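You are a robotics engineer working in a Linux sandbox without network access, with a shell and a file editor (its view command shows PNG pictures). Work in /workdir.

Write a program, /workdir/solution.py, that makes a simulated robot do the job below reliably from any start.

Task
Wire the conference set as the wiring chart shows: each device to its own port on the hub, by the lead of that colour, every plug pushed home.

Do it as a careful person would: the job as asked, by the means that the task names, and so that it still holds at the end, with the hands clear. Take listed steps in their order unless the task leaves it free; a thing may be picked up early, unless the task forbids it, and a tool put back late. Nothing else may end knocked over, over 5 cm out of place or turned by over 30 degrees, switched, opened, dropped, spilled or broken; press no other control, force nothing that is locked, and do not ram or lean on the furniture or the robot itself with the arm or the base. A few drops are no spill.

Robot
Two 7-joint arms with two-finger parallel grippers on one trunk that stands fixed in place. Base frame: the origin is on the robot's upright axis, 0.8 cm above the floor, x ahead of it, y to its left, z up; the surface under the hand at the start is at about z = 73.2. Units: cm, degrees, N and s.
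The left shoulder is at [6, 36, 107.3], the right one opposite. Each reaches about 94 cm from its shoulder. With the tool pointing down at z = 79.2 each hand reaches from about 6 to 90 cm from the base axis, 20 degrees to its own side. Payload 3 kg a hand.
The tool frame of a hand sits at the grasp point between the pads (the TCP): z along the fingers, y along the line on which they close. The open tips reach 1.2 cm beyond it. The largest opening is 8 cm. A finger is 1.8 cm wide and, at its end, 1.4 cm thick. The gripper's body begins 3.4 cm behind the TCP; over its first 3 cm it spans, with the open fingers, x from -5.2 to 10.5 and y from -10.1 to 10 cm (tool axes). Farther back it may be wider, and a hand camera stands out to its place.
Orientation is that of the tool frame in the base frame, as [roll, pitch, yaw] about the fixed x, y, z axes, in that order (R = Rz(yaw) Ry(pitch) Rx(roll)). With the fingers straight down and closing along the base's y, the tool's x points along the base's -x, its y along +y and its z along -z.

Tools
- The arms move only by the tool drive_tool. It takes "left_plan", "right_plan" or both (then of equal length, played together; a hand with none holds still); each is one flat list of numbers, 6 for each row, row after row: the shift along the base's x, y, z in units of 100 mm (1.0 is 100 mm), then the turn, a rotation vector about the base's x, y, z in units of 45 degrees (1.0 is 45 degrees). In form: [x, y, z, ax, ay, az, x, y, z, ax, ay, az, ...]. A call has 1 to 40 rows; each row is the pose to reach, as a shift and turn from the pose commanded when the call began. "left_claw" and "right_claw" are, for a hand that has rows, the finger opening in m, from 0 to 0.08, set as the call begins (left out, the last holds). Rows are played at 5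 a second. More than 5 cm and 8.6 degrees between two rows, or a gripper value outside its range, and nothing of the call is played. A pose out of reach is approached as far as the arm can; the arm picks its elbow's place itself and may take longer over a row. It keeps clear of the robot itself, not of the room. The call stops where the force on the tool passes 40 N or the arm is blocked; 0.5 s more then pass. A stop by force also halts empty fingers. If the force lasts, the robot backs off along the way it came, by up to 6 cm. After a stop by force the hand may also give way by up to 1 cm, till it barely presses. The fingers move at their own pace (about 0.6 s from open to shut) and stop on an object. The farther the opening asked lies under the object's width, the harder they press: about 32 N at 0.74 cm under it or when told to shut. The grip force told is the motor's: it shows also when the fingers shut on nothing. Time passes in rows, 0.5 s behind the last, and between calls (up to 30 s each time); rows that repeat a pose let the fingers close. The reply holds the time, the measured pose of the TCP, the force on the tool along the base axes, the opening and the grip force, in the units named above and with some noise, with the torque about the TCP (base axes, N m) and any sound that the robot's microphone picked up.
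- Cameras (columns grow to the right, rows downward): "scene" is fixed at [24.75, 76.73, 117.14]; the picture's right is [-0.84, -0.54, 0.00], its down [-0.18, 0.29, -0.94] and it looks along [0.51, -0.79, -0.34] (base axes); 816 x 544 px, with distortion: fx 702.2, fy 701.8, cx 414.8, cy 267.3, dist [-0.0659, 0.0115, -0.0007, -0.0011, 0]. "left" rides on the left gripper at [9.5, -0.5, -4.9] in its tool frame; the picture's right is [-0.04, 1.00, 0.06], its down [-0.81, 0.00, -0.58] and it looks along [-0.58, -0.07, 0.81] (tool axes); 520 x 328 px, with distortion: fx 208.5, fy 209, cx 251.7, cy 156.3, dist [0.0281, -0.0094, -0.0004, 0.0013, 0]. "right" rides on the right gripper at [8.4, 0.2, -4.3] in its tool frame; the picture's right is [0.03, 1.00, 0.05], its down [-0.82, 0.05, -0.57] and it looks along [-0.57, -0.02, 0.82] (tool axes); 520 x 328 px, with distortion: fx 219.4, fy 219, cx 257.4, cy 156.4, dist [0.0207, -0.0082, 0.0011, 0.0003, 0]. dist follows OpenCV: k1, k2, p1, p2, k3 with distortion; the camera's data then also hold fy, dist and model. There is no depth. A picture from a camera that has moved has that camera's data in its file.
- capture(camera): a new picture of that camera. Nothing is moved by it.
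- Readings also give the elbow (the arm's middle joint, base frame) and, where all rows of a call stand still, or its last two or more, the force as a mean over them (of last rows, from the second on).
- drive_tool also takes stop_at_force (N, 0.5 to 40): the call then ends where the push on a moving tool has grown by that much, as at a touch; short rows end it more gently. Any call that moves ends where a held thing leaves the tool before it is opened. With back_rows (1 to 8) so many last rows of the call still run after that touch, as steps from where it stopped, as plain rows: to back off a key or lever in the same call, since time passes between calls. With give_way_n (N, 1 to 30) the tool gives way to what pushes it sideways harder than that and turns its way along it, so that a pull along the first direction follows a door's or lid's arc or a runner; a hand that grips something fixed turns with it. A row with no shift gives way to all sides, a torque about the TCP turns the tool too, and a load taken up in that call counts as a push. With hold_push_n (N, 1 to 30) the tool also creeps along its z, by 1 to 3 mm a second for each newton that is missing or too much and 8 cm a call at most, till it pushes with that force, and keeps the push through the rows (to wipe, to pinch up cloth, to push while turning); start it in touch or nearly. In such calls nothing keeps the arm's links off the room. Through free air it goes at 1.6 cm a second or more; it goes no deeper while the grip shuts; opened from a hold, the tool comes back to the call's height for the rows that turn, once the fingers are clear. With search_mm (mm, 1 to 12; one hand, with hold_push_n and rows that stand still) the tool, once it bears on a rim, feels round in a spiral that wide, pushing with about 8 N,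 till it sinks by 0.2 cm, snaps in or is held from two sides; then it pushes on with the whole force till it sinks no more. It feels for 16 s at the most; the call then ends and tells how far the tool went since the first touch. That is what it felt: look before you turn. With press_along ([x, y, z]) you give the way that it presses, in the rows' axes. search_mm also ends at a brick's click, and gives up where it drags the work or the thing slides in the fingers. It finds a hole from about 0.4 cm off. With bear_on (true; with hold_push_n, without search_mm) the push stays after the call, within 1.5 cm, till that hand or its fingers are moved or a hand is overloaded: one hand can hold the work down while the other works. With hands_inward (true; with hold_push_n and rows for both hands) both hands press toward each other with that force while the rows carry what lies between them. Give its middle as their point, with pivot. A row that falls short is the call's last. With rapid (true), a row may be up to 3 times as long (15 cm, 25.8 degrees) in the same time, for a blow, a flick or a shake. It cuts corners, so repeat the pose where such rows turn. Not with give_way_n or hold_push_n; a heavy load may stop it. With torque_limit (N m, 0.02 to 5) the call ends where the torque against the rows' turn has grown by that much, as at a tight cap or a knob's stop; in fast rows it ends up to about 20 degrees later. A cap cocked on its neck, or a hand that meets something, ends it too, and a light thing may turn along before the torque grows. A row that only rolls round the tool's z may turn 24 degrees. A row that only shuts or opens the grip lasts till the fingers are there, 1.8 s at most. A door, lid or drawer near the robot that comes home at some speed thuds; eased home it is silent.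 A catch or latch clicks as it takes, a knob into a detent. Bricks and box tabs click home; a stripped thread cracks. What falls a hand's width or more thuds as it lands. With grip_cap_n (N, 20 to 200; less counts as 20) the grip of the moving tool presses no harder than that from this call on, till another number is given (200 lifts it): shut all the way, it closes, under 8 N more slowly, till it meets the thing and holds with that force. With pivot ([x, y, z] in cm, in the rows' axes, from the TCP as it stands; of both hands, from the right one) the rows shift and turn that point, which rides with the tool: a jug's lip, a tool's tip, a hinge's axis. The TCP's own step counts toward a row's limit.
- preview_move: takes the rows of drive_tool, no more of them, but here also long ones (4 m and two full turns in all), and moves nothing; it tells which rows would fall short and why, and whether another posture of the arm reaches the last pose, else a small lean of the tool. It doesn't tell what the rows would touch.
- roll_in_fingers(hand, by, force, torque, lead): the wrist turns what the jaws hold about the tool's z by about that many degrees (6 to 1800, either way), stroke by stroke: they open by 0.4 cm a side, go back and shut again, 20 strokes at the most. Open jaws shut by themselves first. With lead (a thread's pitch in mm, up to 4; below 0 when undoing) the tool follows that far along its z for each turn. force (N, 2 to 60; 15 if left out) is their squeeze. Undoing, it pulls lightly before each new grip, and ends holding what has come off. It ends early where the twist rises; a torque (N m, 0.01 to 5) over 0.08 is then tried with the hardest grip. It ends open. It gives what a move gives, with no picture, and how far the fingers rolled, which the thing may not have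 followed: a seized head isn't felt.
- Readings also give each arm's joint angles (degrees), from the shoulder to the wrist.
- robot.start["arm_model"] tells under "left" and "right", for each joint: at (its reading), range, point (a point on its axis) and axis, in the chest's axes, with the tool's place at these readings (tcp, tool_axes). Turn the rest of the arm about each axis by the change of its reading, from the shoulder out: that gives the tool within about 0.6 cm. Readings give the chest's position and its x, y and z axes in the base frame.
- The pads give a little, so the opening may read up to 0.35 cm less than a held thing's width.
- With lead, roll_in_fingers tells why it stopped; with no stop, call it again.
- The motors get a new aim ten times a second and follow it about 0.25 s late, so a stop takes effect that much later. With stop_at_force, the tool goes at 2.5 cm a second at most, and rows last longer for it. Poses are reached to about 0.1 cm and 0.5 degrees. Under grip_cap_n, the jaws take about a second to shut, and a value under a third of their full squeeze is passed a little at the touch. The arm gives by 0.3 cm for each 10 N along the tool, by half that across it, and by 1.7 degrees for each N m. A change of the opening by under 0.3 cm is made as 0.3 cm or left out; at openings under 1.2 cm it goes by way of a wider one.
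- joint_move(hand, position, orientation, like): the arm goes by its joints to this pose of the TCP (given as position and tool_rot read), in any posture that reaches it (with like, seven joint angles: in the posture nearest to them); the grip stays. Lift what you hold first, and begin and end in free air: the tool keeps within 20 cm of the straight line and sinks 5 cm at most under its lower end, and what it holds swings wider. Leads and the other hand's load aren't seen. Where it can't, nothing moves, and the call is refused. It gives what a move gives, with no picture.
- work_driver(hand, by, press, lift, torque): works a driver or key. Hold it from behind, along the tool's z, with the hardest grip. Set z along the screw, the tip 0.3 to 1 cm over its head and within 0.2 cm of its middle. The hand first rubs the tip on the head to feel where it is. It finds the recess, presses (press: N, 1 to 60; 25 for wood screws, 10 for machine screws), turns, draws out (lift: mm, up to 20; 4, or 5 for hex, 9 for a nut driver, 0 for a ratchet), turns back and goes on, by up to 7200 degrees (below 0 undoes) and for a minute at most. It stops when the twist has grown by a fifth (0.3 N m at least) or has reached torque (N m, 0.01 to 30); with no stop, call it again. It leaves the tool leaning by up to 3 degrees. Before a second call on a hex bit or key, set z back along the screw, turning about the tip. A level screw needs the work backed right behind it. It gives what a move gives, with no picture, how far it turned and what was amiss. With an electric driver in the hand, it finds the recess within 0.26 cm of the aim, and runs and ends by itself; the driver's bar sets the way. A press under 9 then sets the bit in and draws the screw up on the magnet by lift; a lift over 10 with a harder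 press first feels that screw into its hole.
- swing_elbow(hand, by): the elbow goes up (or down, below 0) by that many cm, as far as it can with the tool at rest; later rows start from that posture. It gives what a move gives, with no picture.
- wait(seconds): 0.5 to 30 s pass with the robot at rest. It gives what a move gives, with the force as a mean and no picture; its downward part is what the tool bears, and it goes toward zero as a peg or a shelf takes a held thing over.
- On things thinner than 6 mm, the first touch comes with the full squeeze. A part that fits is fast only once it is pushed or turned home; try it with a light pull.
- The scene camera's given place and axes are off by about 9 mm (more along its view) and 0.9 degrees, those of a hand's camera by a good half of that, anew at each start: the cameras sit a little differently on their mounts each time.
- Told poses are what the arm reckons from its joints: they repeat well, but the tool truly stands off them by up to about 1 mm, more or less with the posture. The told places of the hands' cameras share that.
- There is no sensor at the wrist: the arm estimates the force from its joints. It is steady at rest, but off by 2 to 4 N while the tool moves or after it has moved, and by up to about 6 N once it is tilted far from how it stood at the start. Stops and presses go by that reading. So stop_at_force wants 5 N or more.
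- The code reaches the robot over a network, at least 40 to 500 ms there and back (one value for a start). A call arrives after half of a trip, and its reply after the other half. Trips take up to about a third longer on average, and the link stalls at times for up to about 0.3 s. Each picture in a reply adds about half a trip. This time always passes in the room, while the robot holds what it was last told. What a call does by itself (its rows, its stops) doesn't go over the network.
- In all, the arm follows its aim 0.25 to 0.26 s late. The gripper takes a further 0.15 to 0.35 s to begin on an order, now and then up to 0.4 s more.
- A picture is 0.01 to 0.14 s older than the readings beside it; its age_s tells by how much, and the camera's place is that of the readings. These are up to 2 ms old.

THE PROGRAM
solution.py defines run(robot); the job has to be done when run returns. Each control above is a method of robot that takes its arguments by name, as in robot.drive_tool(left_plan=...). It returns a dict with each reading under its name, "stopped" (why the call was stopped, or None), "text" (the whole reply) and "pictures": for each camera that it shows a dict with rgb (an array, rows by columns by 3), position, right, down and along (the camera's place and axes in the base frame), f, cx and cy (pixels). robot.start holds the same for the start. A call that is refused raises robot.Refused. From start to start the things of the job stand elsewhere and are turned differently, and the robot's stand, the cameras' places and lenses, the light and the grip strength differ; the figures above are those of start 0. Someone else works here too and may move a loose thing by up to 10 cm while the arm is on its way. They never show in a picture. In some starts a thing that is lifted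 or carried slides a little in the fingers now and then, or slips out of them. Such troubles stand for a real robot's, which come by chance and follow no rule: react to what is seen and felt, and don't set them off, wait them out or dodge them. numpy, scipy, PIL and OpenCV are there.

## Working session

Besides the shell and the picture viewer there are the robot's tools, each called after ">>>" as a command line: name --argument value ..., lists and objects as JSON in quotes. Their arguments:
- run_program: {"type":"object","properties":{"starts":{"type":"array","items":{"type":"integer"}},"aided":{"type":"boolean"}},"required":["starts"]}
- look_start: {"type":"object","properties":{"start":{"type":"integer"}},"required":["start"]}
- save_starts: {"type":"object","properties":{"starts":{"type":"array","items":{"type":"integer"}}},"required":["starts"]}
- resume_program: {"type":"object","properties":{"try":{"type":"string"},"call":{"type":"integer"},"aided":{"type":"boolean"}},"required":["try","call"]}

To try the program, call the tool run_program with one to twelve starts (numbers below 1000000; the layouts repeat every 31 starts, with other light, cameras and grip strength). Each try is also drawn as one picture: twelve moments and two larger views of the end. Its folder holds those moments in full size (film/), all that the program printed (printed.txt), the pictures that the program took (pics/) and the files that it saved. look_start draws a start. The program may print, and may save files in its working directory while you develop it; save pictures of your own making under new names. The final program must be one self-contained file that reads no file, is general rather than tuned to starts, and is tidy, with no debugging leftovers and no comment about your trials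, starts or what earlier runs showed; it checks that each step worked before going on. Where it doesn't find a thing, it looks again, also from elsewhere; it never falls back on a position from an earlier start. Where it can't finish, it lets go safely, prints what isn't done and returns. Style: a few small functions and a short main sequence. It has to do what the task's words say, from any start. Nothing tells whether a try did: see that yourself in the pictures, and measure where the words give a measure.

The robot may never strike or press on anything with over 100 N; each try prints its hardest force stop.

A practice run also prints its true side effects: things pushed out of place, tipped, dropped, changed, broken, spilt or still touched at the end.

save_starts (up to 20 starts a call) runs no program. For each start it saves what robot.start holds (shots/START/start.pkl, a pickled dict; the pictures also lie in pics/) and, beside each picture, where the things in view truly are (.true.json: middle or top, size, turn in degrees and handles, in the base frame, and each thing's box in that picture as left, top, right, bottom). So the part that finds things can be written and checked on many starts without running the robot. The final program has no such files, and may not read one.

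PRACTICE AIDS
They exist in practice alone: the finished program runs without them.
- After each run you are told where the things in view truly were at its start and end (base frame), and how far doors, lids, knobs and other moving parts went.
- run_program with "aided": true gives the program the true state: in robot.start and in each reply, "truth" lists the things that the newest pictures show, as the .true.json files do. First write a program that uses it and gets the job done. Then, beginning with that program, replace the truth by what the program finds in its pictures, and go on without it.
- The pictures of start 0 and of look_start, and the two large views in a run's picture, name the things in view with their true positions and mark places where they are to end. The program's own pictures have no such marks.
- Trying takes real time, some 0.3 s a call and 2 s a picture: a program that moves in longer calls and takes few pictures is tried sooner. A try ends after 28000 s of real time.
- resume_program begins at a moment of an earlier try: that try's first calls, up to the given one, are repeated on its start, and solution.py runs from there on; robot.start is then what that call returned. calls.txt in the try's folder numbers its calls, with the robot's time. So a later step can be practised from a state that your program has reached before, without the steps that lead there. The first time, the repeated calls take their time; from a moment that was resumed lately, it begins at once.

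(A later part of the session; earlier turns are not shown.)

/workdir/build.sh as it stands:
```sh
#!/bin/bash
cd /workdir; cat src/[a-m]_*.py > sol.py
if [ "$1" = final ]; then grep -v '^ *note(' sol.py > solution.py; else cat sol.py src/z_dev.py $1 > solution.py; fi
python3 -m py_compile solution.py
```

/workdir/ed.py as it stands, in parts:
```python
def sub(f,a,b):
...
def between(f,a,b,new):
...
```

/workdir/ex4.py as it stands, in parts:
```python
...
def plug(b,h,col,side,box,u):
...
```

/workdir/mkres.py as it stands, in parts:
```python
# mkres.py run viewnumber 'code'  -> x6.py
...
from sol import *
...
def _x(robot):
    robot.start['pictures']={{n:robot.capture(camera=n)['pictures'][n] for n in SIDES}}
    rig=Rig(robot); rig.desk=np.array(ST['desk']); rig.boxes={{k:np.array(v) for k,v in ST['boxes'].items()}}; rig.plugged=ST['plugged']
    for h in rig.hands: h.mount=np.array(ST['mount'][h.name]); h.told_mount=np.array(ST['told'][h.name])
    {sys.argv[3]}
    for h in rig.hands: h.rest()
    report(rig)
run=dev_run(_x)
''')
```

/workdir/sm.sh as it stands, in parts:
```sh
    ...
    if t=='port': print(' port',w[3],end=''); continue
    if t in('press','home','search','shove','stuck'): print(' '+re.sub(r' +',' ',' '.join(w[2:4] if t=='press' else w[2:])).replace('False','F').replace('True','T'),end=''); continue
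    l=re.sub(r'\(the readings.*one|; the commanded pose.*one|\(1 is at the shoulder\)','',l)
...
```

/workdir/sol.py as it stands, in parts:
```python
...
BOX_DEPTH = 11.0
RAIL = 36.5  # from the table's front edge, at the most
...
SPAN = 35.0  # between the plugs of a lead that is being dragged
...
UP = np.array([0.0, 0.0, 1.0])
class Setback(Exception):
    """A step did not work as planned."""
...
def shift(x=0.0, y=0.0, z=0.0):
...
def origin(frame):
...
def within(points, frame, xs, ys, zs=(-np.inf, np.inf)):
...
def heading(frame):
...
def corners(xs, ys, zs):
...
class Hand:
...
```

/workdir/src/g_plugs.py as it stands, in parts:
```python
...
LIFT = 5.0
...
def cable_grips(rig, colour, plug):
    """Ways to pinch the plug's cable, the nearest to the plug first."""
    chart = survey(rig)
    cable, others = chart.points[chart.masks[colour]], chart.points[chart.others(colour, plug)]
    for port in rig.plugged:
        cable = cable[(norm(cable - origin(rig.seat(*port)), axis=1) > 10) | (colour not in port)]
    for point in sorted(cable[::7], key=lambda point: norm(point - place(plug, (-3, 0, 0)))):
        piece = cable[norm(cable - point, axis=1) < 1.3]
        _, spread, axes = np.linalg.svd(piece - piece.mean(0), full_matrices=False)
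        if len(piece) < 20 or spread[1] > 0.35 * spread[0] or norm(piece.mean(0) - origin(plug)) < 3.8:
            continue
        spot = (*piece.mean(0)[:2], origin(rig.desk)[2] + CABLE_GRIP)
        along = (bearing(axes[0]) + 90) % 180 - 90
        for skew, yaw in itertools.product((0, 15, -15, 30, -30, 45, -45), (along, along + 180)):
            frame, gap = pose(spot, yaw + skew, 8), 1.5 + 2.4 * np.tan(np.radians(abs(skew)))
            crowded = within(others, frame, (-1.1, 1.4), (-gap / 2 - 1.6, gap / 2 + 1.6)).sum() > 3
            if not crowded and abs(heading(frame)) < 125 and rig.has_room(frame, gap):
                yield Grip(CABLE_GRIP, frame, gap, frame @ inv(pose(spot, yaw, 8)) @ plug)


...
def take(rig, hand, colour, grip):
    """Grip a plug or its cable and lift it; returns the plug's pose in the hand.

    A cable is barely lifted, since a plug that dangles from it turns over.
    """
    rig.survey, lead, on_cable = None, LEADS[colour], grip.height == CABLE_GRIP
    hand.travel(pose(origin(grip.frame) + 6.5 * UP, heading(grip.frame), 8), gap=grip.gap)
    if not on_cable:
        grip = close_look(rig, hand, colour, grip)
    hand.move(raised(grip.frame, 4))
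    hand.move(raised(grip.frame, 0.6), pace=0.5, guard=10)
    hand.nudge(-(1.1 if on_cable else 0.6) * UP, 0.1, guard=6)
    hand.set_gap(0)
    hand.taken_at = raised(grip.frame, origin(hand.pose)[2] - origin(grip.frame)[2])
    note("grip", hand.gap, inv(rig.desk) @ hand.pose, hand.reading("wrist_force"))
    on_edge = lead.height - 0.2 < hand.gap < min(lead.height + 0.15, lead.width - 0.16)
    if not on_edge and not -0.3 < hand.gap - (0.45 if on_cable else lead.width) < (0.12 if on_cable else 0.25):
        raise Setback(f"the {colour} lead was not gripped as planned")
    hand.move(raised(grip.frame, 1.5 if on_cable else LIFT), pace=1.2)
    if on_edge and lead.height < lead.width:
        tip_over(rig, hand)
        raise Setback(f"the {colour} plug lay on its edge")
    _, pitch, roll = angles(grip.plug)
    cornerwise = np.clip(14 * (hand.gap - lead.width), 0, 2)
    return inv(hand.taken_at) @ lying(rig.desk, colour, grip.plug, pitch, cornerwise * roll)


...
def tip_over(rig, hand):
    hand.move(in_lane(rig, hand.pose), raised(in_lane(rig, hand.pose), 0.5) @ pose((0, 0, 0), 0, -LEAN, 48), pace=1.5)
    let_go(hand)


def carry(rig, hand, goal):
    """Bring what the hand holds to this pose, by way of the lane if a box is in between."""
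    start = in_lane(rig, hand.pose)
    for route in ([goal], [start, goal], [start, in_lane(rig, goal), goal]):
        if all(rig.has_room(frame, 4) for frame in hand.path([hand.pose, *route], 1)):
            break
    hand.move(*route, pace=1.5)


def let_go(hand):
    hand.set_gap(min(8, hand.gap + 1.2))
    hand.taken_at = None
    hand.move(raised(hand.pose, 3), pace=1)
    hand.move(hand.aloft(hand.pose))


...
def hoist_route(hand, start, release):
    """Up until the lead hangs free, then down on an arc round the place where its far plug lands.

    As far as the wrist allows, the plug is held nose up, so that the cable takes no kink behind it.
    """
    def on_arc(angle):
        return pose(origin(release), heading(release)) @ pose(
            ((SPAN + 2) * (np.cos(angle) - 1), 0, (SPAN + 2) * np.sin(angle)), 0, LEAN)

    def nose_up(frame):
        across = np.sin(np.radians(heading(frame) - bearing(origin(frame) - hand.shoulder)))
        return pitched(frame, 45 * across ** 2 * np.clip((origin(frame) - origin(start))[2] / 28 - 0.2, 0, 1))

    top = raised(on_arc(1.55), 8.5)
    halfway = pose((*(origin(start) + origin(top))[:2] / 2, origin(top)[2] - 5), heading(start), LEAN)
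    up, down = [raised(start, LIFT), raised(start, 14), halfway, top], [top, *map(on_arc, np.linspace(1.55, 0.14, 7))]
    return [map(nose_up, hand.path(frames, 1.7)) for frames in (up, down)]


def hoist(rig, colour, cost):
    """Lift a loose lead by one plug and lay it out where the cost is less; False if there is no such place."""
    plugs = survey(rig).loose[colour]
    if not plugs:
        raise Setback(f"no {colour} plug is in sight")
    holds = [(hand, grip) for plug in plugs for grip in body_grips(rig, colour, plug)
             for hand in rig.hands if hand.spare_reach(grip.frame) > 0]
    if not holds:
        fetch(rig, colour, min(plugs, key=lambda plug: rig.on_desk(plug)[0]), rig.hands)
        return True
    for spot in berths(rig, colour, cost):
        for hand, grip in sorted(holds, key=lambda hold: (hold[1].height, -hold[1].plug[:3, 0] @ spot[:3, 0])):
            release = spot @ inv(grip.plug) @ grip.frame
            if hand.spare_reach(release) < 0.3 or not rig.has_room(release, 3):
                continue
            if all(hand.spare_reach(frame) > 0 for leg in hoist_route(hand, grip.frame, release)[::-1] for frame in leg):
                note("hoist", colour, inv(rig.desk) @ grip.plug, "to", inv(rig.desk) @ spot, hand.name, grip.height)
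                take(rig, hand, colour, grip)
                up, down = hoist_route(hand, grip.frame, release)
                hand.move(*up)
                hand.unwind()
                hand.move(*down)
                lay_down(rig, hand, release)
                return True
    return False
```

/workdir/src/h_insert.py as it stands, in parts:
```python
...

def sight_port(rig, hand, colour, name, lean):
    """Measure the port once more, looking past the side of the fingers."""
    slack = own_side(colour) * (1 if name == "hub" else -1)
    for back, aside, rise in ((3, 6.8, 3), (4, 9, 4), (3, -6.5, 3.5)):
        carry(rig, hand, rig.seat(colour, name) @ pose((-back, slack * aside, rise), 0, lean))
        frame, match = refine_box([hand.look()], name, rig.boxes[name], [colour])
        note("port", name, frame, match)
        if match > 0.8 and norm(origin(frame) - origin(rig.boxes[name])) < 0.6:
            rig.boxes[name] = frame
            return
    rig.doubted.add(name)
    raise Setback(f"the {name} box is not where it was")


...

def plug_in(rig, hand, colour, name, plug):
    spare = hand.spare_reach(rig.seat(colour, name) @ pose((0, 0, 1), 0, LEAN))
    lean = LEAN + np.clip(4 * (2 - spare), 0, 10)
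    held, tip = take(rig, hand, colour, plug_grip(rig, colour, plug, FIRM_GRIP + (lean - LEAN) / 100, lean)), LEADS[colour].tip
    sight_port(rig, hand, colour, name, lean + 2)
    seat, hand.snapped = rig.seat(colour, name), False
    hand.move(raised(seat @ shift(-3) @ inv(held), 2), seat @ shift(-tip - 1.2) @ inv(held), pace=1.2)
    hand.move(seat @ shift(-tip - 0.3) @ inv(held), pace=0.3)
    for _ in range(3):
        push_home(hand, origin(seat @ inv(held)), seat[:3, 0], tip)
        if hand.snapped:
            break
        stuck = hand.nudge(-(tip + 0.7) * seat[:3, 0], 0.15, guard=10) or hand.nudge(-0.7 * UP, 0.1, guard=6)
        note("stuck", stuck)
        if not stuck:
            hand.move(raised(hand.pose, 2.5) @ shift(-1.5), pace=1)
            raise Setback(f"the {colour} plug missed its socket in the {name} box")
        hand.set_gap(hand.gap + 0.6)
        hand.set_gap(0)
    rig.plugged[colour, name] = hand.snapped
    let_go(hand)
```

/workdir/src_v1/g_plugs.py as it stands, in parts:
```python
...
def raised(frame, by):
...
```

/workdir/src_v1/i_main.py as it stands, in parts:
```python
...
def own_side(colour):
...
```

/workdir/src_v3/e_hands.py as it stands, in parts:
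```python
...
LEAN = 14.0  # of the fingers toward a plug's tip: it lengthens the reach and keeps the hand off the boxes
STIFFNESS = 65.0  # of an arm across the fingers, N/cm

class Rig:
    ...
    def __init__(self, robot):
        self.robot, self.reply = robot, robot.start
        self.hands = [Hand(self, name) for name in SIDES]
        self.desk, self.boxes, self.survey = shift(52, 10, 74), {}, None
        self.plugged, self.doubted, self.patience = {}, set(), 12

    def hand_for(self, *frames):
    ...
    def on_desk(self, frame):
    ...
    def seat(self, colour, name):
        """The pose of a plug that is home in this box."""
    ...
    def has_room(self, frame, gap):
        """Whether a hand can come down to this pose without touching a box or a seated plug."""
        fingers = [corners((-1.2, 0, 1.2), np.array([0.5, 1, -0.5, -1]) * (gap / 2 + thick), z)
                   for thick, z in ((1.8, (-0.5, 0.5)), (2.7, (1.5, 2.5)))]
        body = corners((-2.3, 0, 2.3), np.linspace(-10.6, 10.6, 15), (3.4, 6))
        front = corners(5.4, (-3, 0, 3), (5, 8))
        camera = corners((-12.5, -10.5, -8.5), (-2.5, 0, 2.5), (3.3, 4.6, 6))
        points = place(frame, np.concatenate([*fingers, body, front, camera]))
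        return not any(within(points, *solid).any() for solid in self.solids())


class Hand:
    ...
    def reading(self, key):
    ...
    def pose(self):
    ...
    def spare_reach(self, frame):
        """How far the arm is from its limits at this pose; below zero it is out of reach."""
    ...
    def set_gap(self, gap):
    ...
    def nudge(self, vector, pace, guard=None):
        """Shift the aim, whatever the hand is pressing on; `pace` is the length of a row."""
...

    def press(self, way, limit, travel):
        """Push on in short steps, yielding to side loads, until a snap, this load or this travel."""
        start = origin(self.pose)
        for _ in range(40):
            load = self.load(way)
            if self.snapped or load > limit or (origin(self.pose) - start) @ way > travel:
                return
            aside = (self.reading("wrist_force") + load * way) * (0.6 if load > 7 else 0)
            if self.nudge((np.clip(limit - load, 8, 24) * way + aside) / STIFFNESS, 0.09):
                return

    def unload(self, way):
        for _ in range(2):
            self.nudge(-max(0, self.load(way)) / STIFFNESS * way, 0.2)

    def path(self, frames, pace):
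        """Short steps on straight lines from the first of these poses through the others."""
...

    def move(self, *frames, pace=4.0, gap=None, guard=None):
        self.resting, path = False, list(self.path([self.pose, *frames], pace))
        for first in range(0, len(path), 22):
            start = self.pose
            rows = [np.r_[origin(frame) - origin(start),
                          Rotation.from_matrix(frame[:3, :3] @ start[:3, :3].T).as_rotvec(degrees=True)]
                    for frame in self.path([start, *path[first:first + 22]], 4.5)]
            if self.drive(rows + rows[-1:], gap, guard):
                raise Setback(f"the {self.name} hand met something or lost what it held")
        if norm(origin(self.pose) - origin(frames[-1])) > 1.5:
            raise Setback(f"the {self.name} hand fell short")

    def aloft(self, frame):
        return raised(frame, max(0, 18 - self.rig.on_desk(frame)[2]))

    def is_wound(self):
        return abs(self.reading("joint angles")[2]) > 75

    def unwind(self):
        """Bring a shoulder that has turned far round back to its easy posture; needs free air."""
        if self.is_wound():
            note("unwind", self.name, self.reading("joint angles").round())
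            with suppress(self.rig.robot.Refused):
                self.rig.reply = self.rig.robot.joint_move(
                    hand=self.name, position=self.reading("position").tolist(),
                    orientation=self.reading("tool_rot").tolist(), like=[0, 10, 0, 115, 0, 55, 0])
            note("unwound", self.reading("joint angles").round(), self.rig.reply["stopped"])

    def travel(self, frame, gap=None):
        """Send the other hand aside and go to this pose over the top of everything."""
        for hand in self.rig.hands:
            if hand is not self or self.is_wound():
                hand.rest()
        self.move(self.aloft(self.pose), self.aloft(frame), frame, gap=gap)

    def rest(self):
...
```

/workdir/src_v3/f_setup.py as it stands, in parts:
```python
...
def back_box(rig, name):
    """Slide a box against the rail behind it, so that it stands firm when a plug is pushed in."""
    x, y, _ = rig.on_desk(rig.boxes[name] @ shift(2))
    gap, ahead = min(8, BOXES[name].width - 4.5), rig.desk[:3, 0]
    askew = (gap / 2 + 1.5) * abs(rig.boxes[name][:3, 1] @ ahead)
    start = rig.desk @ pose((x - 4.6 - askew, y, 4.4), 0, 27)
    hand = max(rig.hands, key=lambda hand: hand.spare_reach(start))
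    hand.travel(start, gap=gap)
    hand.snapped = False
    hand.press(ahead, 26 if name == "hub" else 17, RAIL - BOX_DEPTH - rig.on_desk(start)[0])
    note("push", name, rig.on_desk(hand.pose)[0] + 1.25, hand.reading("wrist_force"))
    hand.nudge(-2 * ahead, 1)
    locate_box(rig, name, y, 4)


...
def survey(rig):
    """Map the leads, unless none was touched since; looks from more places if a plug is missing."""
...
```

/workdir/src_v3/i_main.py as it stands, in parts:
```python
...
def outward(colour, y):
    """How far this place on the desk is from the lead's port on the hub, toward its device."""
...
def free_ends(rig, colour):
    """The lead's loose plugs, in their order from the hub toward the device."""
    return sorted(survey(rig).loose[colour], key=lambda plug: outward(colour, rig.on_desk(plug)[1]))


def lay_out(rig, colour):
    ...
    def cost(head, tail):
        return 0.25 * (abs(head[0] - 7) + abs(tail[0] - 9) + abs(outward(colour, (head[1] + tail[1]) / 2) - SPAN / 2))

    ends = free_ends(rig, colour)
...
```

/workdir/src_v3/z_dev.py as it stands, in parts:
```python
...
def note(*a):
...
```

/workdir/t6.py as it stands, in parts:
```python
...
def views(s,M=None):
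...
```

View /workdir/tmp/a.png

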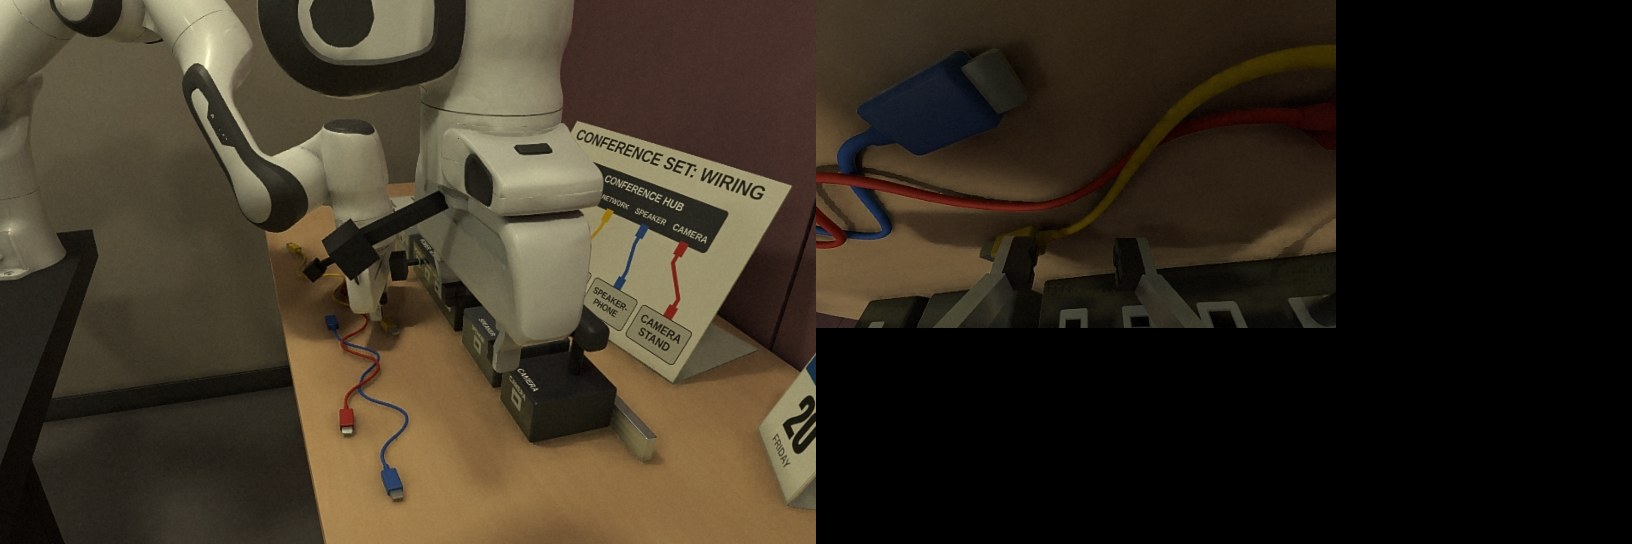

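```bash
cd /workdir && python3 - <<'E'
from ed import *
# hands
sub('e_hands.py','''        self.plugged, self.doubted, self.patience = {}, set(), 12
''','''        self.plugged, self.doubted, self.misgrips, self.patience = {}, set(), [], 16
''')
sub('e_hands.py','''        front = corners(5.4, (-3, 0, 3), (5, 8))
''','''        front = np.r_[corners(5.4, (-3, 0, 3), (5, 8)), corners(2.7, (-0.8, 0.8), -1.5)]
''')
sub('e_hands.py','''"""Whether a hand can come down to this pose without touching a box or a seated plug."""''','''"""Whether a hand with a plug can come down to this pose without touching a box or a seated plug."""''')
between('e_hands.py','    def press(','    def unload','''    def press(self, way, limit, travel):
        """Push on in short steps, yielding to side loads, until a snap, this load or this travel."""
        start = origin(self.pose)
        for _ in range(60):
            load = self.load(way)
            if self.snapped or load > limit or (origin(self.pose) - start) @ way > travel:
                return True
            aside = (self.reading("wrist_force") + load * way) * (load > 7)
            onward = np.clip(limit - load, 8, 24) * way * (norm(aside) < 13)
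            if self.nudge((onward + 0.6 * aside) / STIFFNESS, 0.09):
                break
        return False

''')
between('e_hands.py','    def is_wound','    def travel','''    def is_wound(self):
        return not -75 < self.reading("joint angles")[2] < 125

    def unwind(self):
        """Bring a shoulder that has turned far round back to its easy posture; needs free air."""
        if self.is_wound():
            note("unwind", self.name, self.reading("joint angles").round())
            with suppress(self.rig.robot.Refused):
                self.rig.reply = self.rig.robot.joint_move(
                    hand=self.name, like=[-20, 10, 20] + self.reading("joint angles")[3:].tolist(),
                    position=self.reading("position").tolist(), orientation=self.reading("tool_rot").tolist())
            note("unwound", self.reading("joint angles").round(), self.rig.reply["stopped"])

''')
# backing
between('f_setup.py','    hand.snapped = False\n','    note("push"','''    hand.snapped = False
    for _ in range(3):
        if hand.press(ahead, 26 if name == "hub" else 17, RAIL - BOX_DEPTH - rig.on_desk(hand.pose)[0]):
            break
''')
# grips
sub('g_plugs.py','''    cable, others = chart.points[chart.masks[colour]], chart.points[chart.others(colour, plug)]
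''','''    cable = chart.points[chart.masks[colour]]
    others = chart.points[chart.others(colour, plug) | within(chart.points, plug, (-1.9, 3), (-1, 1))]
    for spot in rig.misgrips:
        cable = cable[norm(cable - spot, axis=1) > 1.5]
''')
sub('g_plugs.py','''    hand.travel(pose(origin(grip.frame) + 6.5 * UP''','''    rig.misgrips.append(origin(grip.frame))
    hand.travel(pose(origin(grip.frame) + 6.5 * UP''')
sub('g_plugs.py','''    hand.move(raised(grip.frame, 1.5 if on_cable else LIFT), pace=1.2)
''','''    rig.misgrips.clear()
    hand.move(raised(grip.frame, 1.5 if on_cable else LIFT), pace=1.2)
''')
sub('g_plugs.py','''            if hand.spare_reach(release) < 0.3 or not rig.has_room(release, 3):
''','''            in_place = norm(origin(spot - grip.plug)) < 2.5 and abs(heading(inv(spot) @ grip.plug)) < 6
            if in_place or hand.spare_reach(release) < 0.3 or not rig.has_room(release, 3):
''')
sub('g_plugs.py','''                up, down = hoist_route(hand, grip.frame, release)
                hand.move(*up)
                hand.unwind()
                hand.move(*down)
''','''                for leg in hoist_route(hand, grip.frame, release):
                    if rig.on_desk(hand.pose)[2] > 20:
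                        hand.unwind()
                    hand.move(*leg)
''')
between('g_plugs.py','    up, down = [raised(start, LIFT)','\n\ndef hoist(','''    arc = [on_arc(angle) for angle in np.linspace(1.55, 0.14, 7)]
    legs = [raised(start, LIFT), raised(start, 14), halfway, top], [top, *arc[:3]], arc[2:]
    return [map(nose_up, hand.path(frames, 1.7)) for frames in legs]
''')
# insertion
between('h_insert.py','def sight_port','        frame, match = refine_box','''def sight_port(rig, hand, colour, name, lean):
    """Measure the port once more, looking past the side of the fingers."""
    slack = own_side(colour) * (1 if name == "hub" else -1)
    stations = [rig.seat(colour, name) @ pose((-back, slack * aside, rise), 0, lean)
                for back, aside, rise in ((3, 6.8, 3), (4, 9, 4), (3, -6.5, 3.5))]
    for station in (station for station in stations if rig.has_room(station, 2)):
        carry(rig, hand, station)
''')
between('h_insert.py','def plug_in','    spare =','''def push_from_behind(hand, seat, tip, lean):
    """Let go of a plug that sticks in its socket and press on its back, where the fingers cannot slide."""
    hand.set_gap(hand.gap + 0.7)
    hand.taken_at = None
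    hand.move(seat @ pose((-3.1 - tip, 0, 0.6), 0, lean), pace=0.6)
    hand.set_gap(0.7)
    hand.press(seat[:3, 0], 31, tip + 1.5)
    note("thumb", origin(inv(seat) @ hand.pose), hand.reading("wrist_force"), hand.gap, hand.snapped)
    hand.nudge(-0.8 * seat[:3, 0], 0.3)


def plug_in(rig, hand, colour, name, plug):
''')
between('h_insert.py','    for _ in range(3):\n        push_home','    rig.plugged[colour, name]','''    push_home(hand, origin(seat @ inv(held)), seat[:3, 0], tip)
    if not hand.snapped:
        stuck = hand.nudge(-(tip + 0.7) * seat[:3, 0], 0.15, guard=8) or hand.nudge(-0.7 * UP, 0.1, guard=6)
        note("stuck", stuck)
        if not stuck:
            hand.move(raised(hand.pose, 2.5) @ shift(-1.5), pace=1)
            rig.doubted.add(name)
            raise Setback(f"the {colour} plug missed its socket in the {name} box")
        push_from_behind(hand, seat, tip, lean)
''')
# main
sub('i_main.py','''        return 0.25 * (abs(head[0] - 7) + abs(tail[0] - 9) + abs(outward(colour, (head[1] + tail[1]) / 2) - SPAN / 2))
''','''        aside = outward(colour, (head[1] + tail[1]) / 2) - SPAN / 2
        return 0.25 * (abs(head[0] - 7) + abs(tail[0] - 9) + abs(aside)) + 1.5 * max(0, tail[0] - 12)
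''')
sub('i_main.py','''    """The lead's loose plugs, in their order from the hub toward the device."""
    return sorted(survey(rig).loose[colour], key=lambda plug: outward(colour, rig.on_desk(plug)[1]))''','''    """The lead's loose plugs, the one that is nearer to its port on the hub first."""
    return sorted(survey(rig).loose[colour], key=lambda plug: abs(outward(colour, rig.on_desk(plug)[1])))''')
E
cat > x8.py <<'E'
def push_home(hand, home, ahead, tip):
    hand.press(ahead, 18, (home - origin(hand.pose)) @ ahead - 0.75)
    note("press", (home - origin(hand.pose)) @ ahead, hand.reading("wrist_force"), hand.snapped)
    hand.unload(ahead)
E
./build.sh x8.py; sed -i "s/'shove','stuck')/'thumb','stuck')/" sm.sh
```

```text
(no output)
```

```bash
cd /workdir && cat >> x8.py <<'E'
_n=Hand.nudge
def _nudge(self,vector,pace,guard=None):
    if guard==8 and abs(vector[2])<1e-6: return True
    return _n(self,vector,pace,guard)
Hand.nudge=_nudge
E
./build.sh x8.py; python3 - <<'E'
import json,glob,numpy as np
# how far boxes travel to the rail, per layout
for s in range(31):
    T={}
    for f in glob.glob(f'/workdir/shots/{s}/pics/*.true.json'):
        d=json.load(open(f)); d=d if isinstance(d,list) else d.get('things',d)
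        for t in d: T[t['name']]=t
    if s==0: print([(k,{a:b for a,b in v.items() if a in('centre','yaw','size')}) for k,v in T.items() if 'plug' not in k and 'lead' not in k])
E
```

```text
[('network box', {'centre': [88.6, 19.1, 76.3], 'size': [10.0, 11.0, 6.2], 'yaw': -96.0}), ('conference hub', {'centre': [84.0, 0.9, 76.5], 'size': [23.0, 11.0, 6.6], 'yaw': -101.0}), ('power unit', {'centre': [89.5, 34.6, 76.3], 'size': [9.0, 11.0, 6.2], 'yaw': -98.0}), ('camera stand', {'centre': [79.3, -33.6, 80.4], 'size': [9.0, 11.0, 14.4], 'yaw': -113.0})]
```

>>> run_program --starts '[63,110]' --aided true

```text
start 63: the program ran to its end; ended at 2280 s after 1049 calls; force stops 1, the hardest at 40 N; side effects: none; picture: runs/026_start63/film.png
truly, at the start (base frame, cm): yellow lead middle [77.9, -14.0, 75.0]; yellow plug middle [72.6, 3.0, 75.3], turned 13.0 degrees; yellow plug middle [80.6, -31.4, 75.3], turned -167.0 degrees; black lead middle [60.9, 32.2, 75.0]; black plug middle [58.1, 49.6, 75.3], turned 2.0 degrees; black plug middle [59.6, 14.7, 75.3], turned -178.0 degrees; red lead middle [70.3, 28.7, 74.9]; red plug middle [67.1, 46.0, 75.2], turned 4.0 degrees; red plug middle [69.4, 11.1, 75.2], turned -176.0 degrees; blue lead middle [64.8, -17.8, 74.9]; blue plug middle [61.7, -0.5, 75.2], turned 3.0 degrees; blue plug middle [63.6, -35.3, 75.2], turned -177.0 degrees; network box middle [82.1, 27.6, 77.8], turned -88.0 degrees; power unit middle [80.2, 41.3, 77.8], turned -82.0 degrees; speakerphone middle [85.4, -11.1, 77.7], turned -78.0 degrees; camera stand middle [88.9, -24.4, 81.9], turned -83.0 degrees
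truly, at the end (base frame, cm): yellow lead middle [67.8, 17.6, 76.1]; yellow plug middle [77.9, 10.6, 78.1], turned -85.0 degrees; yellow plug middle [75.5, 26.6, 78.0], turned -80.0 degrees; black lead middle [68.0, 27.1, 75.7]; black plug middle [73.8, 40.6, 78.0], turned -83.0 degrees; black plug middle [75.5, 14.9, 75.3], turned -88.0 degrees; red lead middle [72.2, -13.4, 75.4]; red plug middle [78.4, -0.4, 77.8], turned -78.0 degrees; red plug middle [81.3, -24.9, 77.2], turned -93.0 degrees; blue lead middle [70.0, -5.7, 75.0]; blue plug middle [79.3, -13.3, 75.2], turned -100.0 degrees; blue plug middle [77.2, 5.7, 75.2], turned -55.0 degrees; power unit middle [81.1, 41.4, 77.8], turned -83.0 degrees; network box middle [82.8, 27.6, 77.8], turned -83.0 degrees; camera stand middle [89.0, -24.4, 81.9], turned -83.0 degrees
setback: the blue lead cannot be taken where it lies
not done: the black lead is not plugged into the hub box
not done: the blue lead is not plugged into the hub box
not done: the red lead is not pushed home in the hub box
not done: the yellow lead is not pushed home in the network box
not done: the black lead is not pushed home in the power box
not done: the blue lead is not plugged into the speaker box
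not done: the red lead is not pushed home in the camera box

start 110: the program ran to its end; ended at 3003 s after 1489 calls; force stops 9, the hardest at 112 N; side effects: none; picture: runs/026_start110/film.png
truly, at the start (base frame, cm): yellow lead middle [63.9, 5.8, 73.5]; yellow plug middle [55.4, 21.4, 73.9], turned 22.0 degrees; yellow plug middle [68.5, -11.4, 73.9], turned -158.0 degrees; black lead middle [61.1, 51.0, 73.6]; black plug middle [66.8, 67.9, 73.8], turned -7.0 degrees; black plug middle [62.4, 33.2, 73.8], turned 173.0 degrees; red lead middle [59.5, 39.1, 73.5]; red plug middle [50.9, 54.4, 73.8], turned 23.0 degrees; red plug middle [64.4, 22.2, 73.8], turned -157.0 degrees; blue lead middle [64.4, -4.5, 73.6]; blue plug middle [61.2, 12.7, 73.9], turned 5.0 degrees; blue plug middle [62.9, -22.1, 73.8], turned -177.0 degrees; speakerphone middle [80.2, 1.5, 76.2], turned -88.0 degrees; camera stand middle [80.9, -13.0, 80.4], turned -85.0 degrees; network box middle [76.4, 40.9, 76.3], turned -86.0 degrees
truly, at the end (base frame, cm): yellow lead middle [53.6, 34.5, 74.3]; yellow plug middle [60.5, 20.9, 73.9], turned -127.0 degrees; yellow plug middle [65.3, 40.2, 76.6], turned -79.0 degrees; black lead middle [56.7, 50.3, 73.9]; black plug middle [69.1, 58.9, 76.3], turned -87.0 degrees; black plug middle [59.6, 34.2, 73.8], turned -163.0 degrees; red lead middle [66.5, -0.9, 73.6]; red plug middle [72.1, 13.7, 73.8], turned -55.0 degrees; red plug middle [74.7, -13.6, 73.9], turned -102.0 degrees; blue lead middle [65.5, 7.9, 74.0]; blue plug middle [74.3, 0.9, 76.6], turned -87.0 degrees; blue plug middle [71.8, 20.1, 73.8], turned -55.0 degrees; power unit middle [76.6, 59.4, 76.3], turned -85.0 degrees; network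 box middle [72.2, 41.3, 76.3], turned -81.0 degrees
setback: the left hand met something or lost what it held
setback: the left hand met something or lost what it held
setback: the left hand met something or lost what it held
setback: the left hand met something or lost what it held
setback: the left hand met something or lost what it held
setback: the left hand met something or lost what it held
setback: the left hand met something or lost what it held
setback: the left hand met something or lost what it held
setback: the left hand met something or lost what it held
setback: the left hand met something or lost what it held
setback: the left hand met something or lost what it held
setback: the left hand met something or lost what it held
setback: the yellow lead was not gripped as planned
setback: the yellow lead was not gripped as planned
setback: the hub box is not where it was
not done: the black lead is not plugged into the hub box
not done: the yellow lead is not plugged into the hub box
not done: the blue lead is not plugged into the hub box
not done: the red lead is not plugged into the hub box
not done: the yellow lead is not plugged into the network box
not done: the black lead is not pushed home in the power box
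not done: the red lead is not plugged into the camera box
```

```bash
cd /workdir && for s in 63 110; do grep -E " (port|press|thumb|EVENT|SETBACK|push) " runs/026_start$s/log.txt | sed 's/(the readings.*one//; s/ERR.*//; s/the force on the tool passed//; s/ -*0.0 0.0>/>/' | cut -c1-130 | awk '$3=="port"{printf "\n%s %s %s",$1,$3,$4;next} $3=="press"||$3=="thumb"{$1="";$2="";printf "%s",$0;next} {printf "\n%s",$0}' | head -42; done
```

```text
 137 #24 push power 25.34 [-18.1  -1.1   0.2]
 172 #26 push network 25.31 [-17.6  -2.2  -0.7]
 218 #28 push hub 25.25 [-26.1  -2.4   0. ]
 273 #30 push speaker 25.18 [-17.2  -2.4  -0.1]
 300 #32 push camera 25.12 [-17.1  -2.5  -0.4]
539 port hub  press 0.74 [-0.5 0.4 -1.1] False  thumb [-1.49 0.06 0.57] [-1.1 0.4 -0.1] 0.77 False
619 port power  press 0.67 [-5.1 0.5 0.1] False  thumb [-2.91 -0.09 0.22] [-31.3 -2.1 1.7] 0.89 False
844 port hub  press 0.64 [-4.3 0.9 -0.3] False
 883 #75 EVENT [] stopped in row 2 (left hand):  its limit at 40 N  <21.22 1.88 4.14|0.2 12.7 0.3>  thumb [-2.55 -0.13 0.68] [-3.7 2.4 2.3] 0.77 True
934 port network  press 0.66 [-8.1 0.6 1.5] False  thumb [-3.01 -0.04 0.48] [-31.3 -3.1 3.7] 0.67 False
1206 port hub  press 0.71 [-4.7 -0.2 -0.7] False  thumb [-1.42 0.1 0.55] [-0.4 0.3 -1. ] 0.65 False
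1286 port speaker  press 0.68 [-7.2 -0.1 0.5] False  thumb [-1.5 -0.01 0.61] [-2.7 -0.8 0.9] 0.65 False
1342 #112 SETBACK the blue lead cannot be taken where it lies
1736 port hub  press 0.62 [-8.7 -1.3 2.1] False  thumb [-3.14 0.05 -0.13] [-31.6 -5.1 -1.9] 0.65 False
1819 port camera  press 0.69 [-3.8 -0.2 -2. ] False  thumb [-1.44 -0.04 0.58] [-2.1 -1.7 0.2] 0.62 False
1944 port hub  press 0.55 [-2.8 0.3 -1.7] False  thumb [-1.54 0.1 0.6 ] [-1.5 -1. -1.7] 0.60 False
2142 port hub  press 0.73 [-2.9 -0.8 -4.1] False  thumb [-1.36 0.03 0.59] [-1.3 0.6 0.6] 0.65 False
2220 port speaker  press 0.75 [-5.8 0.4 0.3] False  thumb [-1.47 -0.06 0.66] [-2.9 -0.3 0. ] 0.65 False
 127 #24 push power 24.78 [-18.8   0.   -0.6]
 162 #26 push network 24.87 [-20.7  -2.   -0.7]
 186 #28 push hub 24.96 [-28.3  -2.2  -2. ]
 220 #30 push speaker 25.04 [-17.   -1.   -1.4]
 260 #32 push camera 25.08 [-17.7  -1.7  -0.1]
454 port hub  press 0.74 [ 0.4 -0.3 -2.9] False  thumb [-1.47 -0.01 0.67] [ 0. -0.2 -2.7] 0.78 False
526 port power  press 0.70 [-9.5 -2.7 -0.6] False  thumb [-3.09 0.09 0.1 ] [-32.2 -3.7 -0.1] 0.66 False
742 port hub  press 0.63 [-8. -1.4 -5.3] False  thumb [-2.93 -0.1 0.4 ] [-35.2 -2.2 1.2] 0.74 False
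964 port network  press 0.74 [-10.3 -3.2 -0.9] False  thumb [-2.78 0.05 0.45] [-17.1 -0.4 -3.2] 0.67 True
1116 port hub  press 0.71 [-1.3 -1. -4.6] False  thumb [-1.42 -0.05 0.59] [-1.5 0.8 -1. ] 0.64 False
1191 port speaker  press 0.68 [-5.4 0.8 -2.2] False  thumb [-1.49 -0.04 0.6 ] [ 1.4 0.6 -2. ] 0.64 False
1669 port hub  press 0.72 [-3.3 -0.7 -2.6] False  thumb [-1.39 0.03 0.67] [ 0.2 0.6 -1.8] 0.64 False
1788 port camera  press 0.72 [ 0.8 -0.1 0.8] False  thumb [-1.3 -0.01 0.66] [1.1 0. 0.5] 0.67 False
1936 #175 SETBACK the left hand met something or lost what it held
1971 #180 SETBACK the left hand met something or lost what it held
2005 #185 SETBACK the left hand met something or lost what it held
2038 #190 SETBACK the left hand met something or lost what it held
2070 #195 EVENT [] stopped in row 2 (left hand):  its limit at 92 N  <19.07 20.29 7.49|3.1 7.8 -0.1>
2070 #195 SETBACK the left hand met something or lost what it held
2097 #200 EVENT [] stopped in row 2 (left hand):  its limit at 81 N  <18.93 20.34 7.48|1.4 7.5 0.1>
2097 #200 SETBACK the left hand met something or lost what it held
2124 #205 EVENT [] stopped in row 2 (left hand):  its limit at 95 N  <19.95 20.43 7.57|5.6 7.7 0.1>
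2124 #205 SETBACK the left hand met something or lost what it held
2151 #210 EVENT [] stopped in row 2 (left hand):  its limit at 98 N  <19.18 20.07 7.51|3.6 7.9 -0.2>
2151 #210 SETBACK the left hand met something or lost what it held
2178 #215 EVENT [] stopped in row 2 (left hand):  its limit at 81 N  <19.04 20.23 7.51|4.0 9.2 -0.2>
2178 #215 SETBACK the left hand met something or lost what it held
2205 #220 EVENT [] stopped in row 2 (left hand):  its limit at 112 N  <19.01 20.11 7.53|7.1 11.7 -0.8>
2205 #220 SETBACK the left hand met something or lost what it held
2237 #224 SETBACK the left hand met something or lost what it held
2271 #228 SETBACK the left hand met something or lost what it held
2309 #232 SETBACK the yellow lead was not gripped as planned
2348 #236 SETBACK the yellow lead was not gripped as planned
2436 port hub
2438 port hub
2441 port hub
2441 #248 SETBACK the hub box is not where it was
2483 #250 EVENT [] stopped in row 3 (left hand):  its limit at 40 N  <21.16 1.25 4.45|-1.5 26.8 -0.5>
2505 #250 push hub 24.95 [-28.8  -2.1  -2. ]
2672 port hub  press 0.71 [-3.1 -0.6 -2.8] False  thumb [-1.48 -0.03 0.59] [-0.3 0.4 -1.8] 0.64 False
2746 port speaker  press 0.65 [-5.5 0.7 -4.1] False
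```

```bash
cd /workdir && python3 - <<'E'
from ed import *
between('e_hands.py','    def move(','        for first in','''    def move(self, *frames, pace=None, gap=None, guard=None):
        """Go through these poses; slowly if the last is so low that the hand could strike something."""
        pace = pace or (4.0 if self.rig.on_desk(frames[-1])[2] > CLEAR - 1 else 1.2)
        self.resting, path = False, list(self.path([self.pose, *frames], pace))
''')
sub('e_hands.py','max(0, 18 - self','max(0, CLEAR - self')
sub('e_hands.py','STIFFNESS = 65.0','CLEAR = 18.0  # at this height over the table a hand passes over everything\nSTIFFNESS = 65.0')
sub('e_hands.py','''        self.move(self.aloft(self.pose), self.aloft(frame), frame, gap=gap)
''','''        self.move(self.aloft(self.pose), self.aloft(frame), gap=gap)
        if self.rig.on_desk(frame)[2] < CLEAR:
            self.move(frame)
''')
sub('g_plugs.py','else LIFT), pace=1.2)','else LIFT))')
sub('g_plugs.py','-LEAN, 48), pace=1.5)','-LEAN, 48))')
sub('g_plugs.py','hand.move(*route, pace=1.5)','hand.move(*route)')
sub('g_plugs.py','hand.move(raised(hand.pose, 3), pace=1)','hand.move(raised(hand.pose, 3))')
sub('h_insert.py','inv(held), pace=1.2)','inv(held))')
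between('h_insert.py','    push_home(hand, origin(seat','    rig.plugged[colour, name]','''    for last_try in (False, True):
        if push_home(hand, origin(seat @ inv(held)), seat[:3, 0], tip):
            break
        stuck = hand.nudge(-(tip + 0.7) * seat[:3, 0], 0.15, guard=10) or hand.nudge(-0.7 * UP, 0.1, guard=6)
        note("stuck", stuck)
        if not stuck:
            hand.move(raised(hand.pose, 2.5) @ shift(-1.5))
            rig.doubted.add(name)
            raise Setback(f"the {colour} plug missed its socket in the {name} box")
        hand.set_gap(hand.gap + 0.7)
        if last_try:
            push_from_behind(hand, seat, tip, lean)
        else:
            hand.move(seat @ shift(-tip / 2) @ inv(held))
            hand.set_gap(0)
''')
sub('h_insert.py','''    hand.unload(ahead)
''','''    hand.unload(ahead)
    return hand.snapped
''')
sub('h_insert.py','''    """Let go of a plug that sticks in its socket and press on its back, where the fingers cannot slide."""
    hand.set_gap(hand.gap + 0.7)
''','''    """Press on the back of a plug that sticks in its socket; there the fingers cannot slide."""
''')
E
grep -n "stuck\|home\|press" runs/023_start73/log.txt | tail -9; awk '$2>=1360 && $2<=1400' runs/023_start73/calls.txt | awk '{printf "%s:%s ",$1,$2}'
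```

```text
140:1366 #134 press -0.05 [-18.7   2.8   3.4] False
141:1370 #134 home [ 0.55 -0.22  0.11] 20.91 False
142:1376 #134 stuck True
143:1389 #134 press -0.54 [-9.2  1.4  0.9] False
144:1389 #134 home [ 0.5  -0.2   0.01] 9.27 False
145:1395 #134 stuck True
146:1412 #134 press -0.46 [-18.2   2.1   3.6] False
147:1415 #134 home [ 0.58 -0.38 -0.04] 23.04 False
148:1421 #134 stuck True
763:1360.5 764:1361.7 765:1362.6 766:1363.6 767:1364.6 768:1365.5 769:1366.7 770:1367.7 771:1368.6 772:1369.6 773:1370.5 774:1371.3 775:1374.1 776:1376.0 777:1377.4 778:1378.8 779:1380.2 780:1381.4 781:1382.4 782:1383.3 783:1384.3 784:1385.3 785:1386.2 786:1387.2 787:1388.2 788:1389.2 789:1389.9 790:1390.7 791:1393.5 792:1395.3 793:1396.5 794:1398.0 795:1399.3 
```

```bash
cd /workdir && python3 mkres.py 023_start73 134 'hand=rig.hands[1]; seat=rig.seat("red","camera"); hand.set_gap(hand.gap+0.7); H=seat@pose((-0.2,0,0.87),0,15); hand.move(seat@shift(-0.45)@inv(seat)@H); hand.set_gap(0); print(push_home(hand,origin(H),seat[:3,0],0.9)); let_go(hand)' && sed -i 's/^    report(rig)//' x6.py && ./build.sh x6.py
```

```text
(no output)
```

>>> resume_program --try "023_start73" --call 776

```text
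start 73: the program ran to its end; ended at 1394 s after 16 calls; force stops 0; side effects: none; picture: runs/027_start73/film.png
truly, at the start (base frame, cm): yellow lead middle [64.0, -26.9, 73.8]; yellow plug middle [65.8, -9.5, 74.2], turned -11.0 degrees; yellow plug middle [57.5, -43.0, 74.2], turned 163.0 degrees; black lead middle [74.0, 27.0, 73.8]; black plug middle [80.0, 43.1, 74.2], turned -24.0 degrees; black plug middle [65.6, 11.8, 74.2], turned 164.0 degrees; red lead middle [73.8, 15.5, 73.8]; red plug middle [76.2, 32.6, 74.1], turned -13.0 degrees; red plug middle [67.4, -0.6, 74.1], turned 165.0 degrees; blue lead middle [69.7, -17.4, 73.8]; blue plug middle [73.3, 0.0, 74.1], turned -24.0 degrees; blue plug middle [62.2, -33.2, 74.1], turned 160.0 degrees; camera stand middle [73.2, -39.8, 80.8], turned -87.0 degrees; network box middle [83.3, 12.9, 76.7], turned -102.0 degrees; speakerphone middle [77.1, -26.3, 76.6], turned -103.0 degrees; power unit middle [88.6, 27.4, 76.7], turned -105.0 degrees
truly, at the end (base frame, cm): yellow lead middle [69.1, 1.7, 74.7]; yellow plug middle [67.7, -16.7, 74.3], turned 173.0 degrees; yellow plug middle [79.2, 13.7, 76.9], turned -101.0 degrees; black lead middle [72.4, 16.8, 75.3]; black plug middle [81.9, 28.6, 76.9], turned -101.0 degrees; red lead middle [65.4, 16.9, 73.8]; red plug middle [71.4, 33.5, 74.1], turned -32.0 degrees; blue lead middle [60.4, -14.7, 74.2]; blue plug middle [49.1, -29.7, 74.1], turned 129.0 degrees; blue plug middle [74.5, -8.4, 77.0], turned -101.0 degrees; camera stand middle [75.3, -40.0, 80.8], turned -101.0 degrees; speakerphone middle [78.0, -26.5, 76.6], turned -101.0 degrees; power unit middle [88.9, 27.2, 76.7], turned -101.0 degrees; desk calendar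 middle [100.5, -57.7, 80.1], turned -74.0 degrees
False
```

>>> resume_program --try "023_start73" --call 775 --aided true

```text
start 73: the program ran to its end; ended at 1395 s after 20 calls; force stops 0; side effects: none; picture: runs/028_start73/film.png
truly, at the start (base frame, cm): yellow lead middle [64.0, -26.9, 73.8]; yellow plug middle [65.8, -9.5, 74.2], turned -11.0 degrees; yellow plug middle [57.5, -43.0, 74.2], turned 163.0 degrees; black lead middle [74.0, 27.0, 73.8]; black plug middle [80.0, 43.1, 74.2], turned -24.0 degrees; black plug middle [65.6, 11.8, 74.2], turned 164.0 degrees; red lead middle [73.8, 15.5, 73.8]; red plug middle [76.2, 32.6, 74.1], turned -13.0 degrees; red plug middle [67.4, -0.6, 74.1], turned 165.0 degrees; blue lead middle [69.7, -17.4, 73.8]; blue plug middle [73.3, 0.0, 74.1], turned -24.0 degrees; blue plug middle [62.2, -33.2, 74.1], turned 160.0 degrees; camera stand middle [73.2, -39.8, 80.8], turned -87.0 degrees; network box middle [83.3, 12.9, 76.7], turned -102.0 degrees; speakerphone middle [77.1, -26.3, 76.6], turned -103.0 degrees; power unit middle [88.6, 27.4, 76.7], turned -105.0 degrees
truly, at the end (base frame, cm): yellow lead middle [67.0, -24.6, 73.8]; yellow plug middle [56.9, -17.2, 74.2], turned 78.0 degrees; yellow plug middle [59.9, -35.4, 74.2], turned 133.0 degrees; black lead middle [72.4, 16.9, 75.3]; black plug middle [81.9, 28.6, 76.9], turned -101.0 degrees; red lead middle [63.4, -24.6, 75.6]; red plug middle [73.3, -13.7, 77.0], turned -99.0 degrees; red plug middle [68.3, -38.4, 77.0], turned -104.0 degrees; blue lead middle [64.0, -15.8, 75.0]; blue plug middle [71.1, -25.1, 77.0], turned -102.0 degrees; blue plug middle [74.1, -8.5, 76.9], turned -95.0 degrees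; camera stand middle [75.2, -39.9, 80.8], turned -102.0 degrees; speakerphone middle [78.0, -26.5, 76.6], turned -101.0 degrees; power unit middle [88.9, 27.2, 76.7], turned -101.0 degrees; desk calendar middle [100.5, -57.7, 80.1], turned -74.0 degrees
False
```

```bash
cd /workdir && grep -E " (box|push|port) (camera|speaker)" runs/023_start73/log.txt | cut -c1-125 | sed 's/ -*0.0 0.0>/>/g'; cat runs/028_start73/log.txt; ls runs/023_start73/film | tail -3; python3 rv.py 023_start73 133 134 135; python3 - <<'E'
import pickle
V,M=pickle.load(open('/workdir/runs/023_start73/views.pkl','rb'))
for k in (133,134,135,137):
    print(k,[(t['name'],t['centre'],t['yaw'],t.get('tilt')) for t in V[k][5] if 'red plug' in t['name'] or 'camera' in t['name']])
E
```

```text
  68 #18 box speaker <24.02 -19.53 0.08|-3.4> 0.95 0.98 ERR <0.01 -0.19 0.00|-1.4>
  73 #20 box camera <23.02 -35.00 -0.01|13.3> 0.92 0.98 ERR <0.05 -0.16 -0.08|-0.7>
 217 #30 push speaker 24.89 [-17.2   4.2   0.9]
 223 #32 box speaker <24.85 -19.60 0.09|-1.0> 0.94 0.98 ERR <-0.09 -0.05 0.01|-1.0>
 258 #32 push camera 24.72 [-18.2   3.9  -0.2]
 264 #34 box camera <24.54 -33.41 0.12|-2.9> 0.92 0.97 ERR <-0.32 -0.09 0.04|-2.9>
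1120 #112 port speaker <24.85 -19.56 0.14|-1.0> 0.96 ERR <-0.09 -0.00 0.07|-1.0>
1351 #134 port camera <24.55 -33.25 0.19|-2.9> 0.91 ERR <-0.31 0.07 0.12|-2.9>
1386 #0 press -0.62 [-8.8  2.6  2.3] False
1386 #0 home [ 0.63 -0.05  0.21] 9.17 False
09_1023s.png
10_1196s.png
11_1446s.png
133 [('red plug', [73.4, -13.7, 77.0], -101.0, 89), ('red plug', [66.8, -31.2, 78.5], -104.0, 99), ('camera stand', [75.3, -40.0, 80.8], -101.0, 0)]
134 [('red plug', [73.4, -13.7, 76.9], -100.0, 90), ('red plug', [66.8, -38.2, 76.8], -104.0, 94), ('camera stand', [74.1, -39.8, 80.8], -102.0, 0)]
135 [('red plug', [73.4, -13.7, 76.9], -100.0, 90), ('red plug', [66.8, -38.2, 76.8], -104.0, 94), ('camera stand', [74.1, -39.8, 80.8], -102.0, 0)]
137 [('red plug', [73.4, -13.7, 76.9], -100.0, 90), ('red plug', [66.8, -38.2, 76.8], -104.0, 94), ('camera stand', [74.1, -39.8, 80.8], -102.0, 0)]
```

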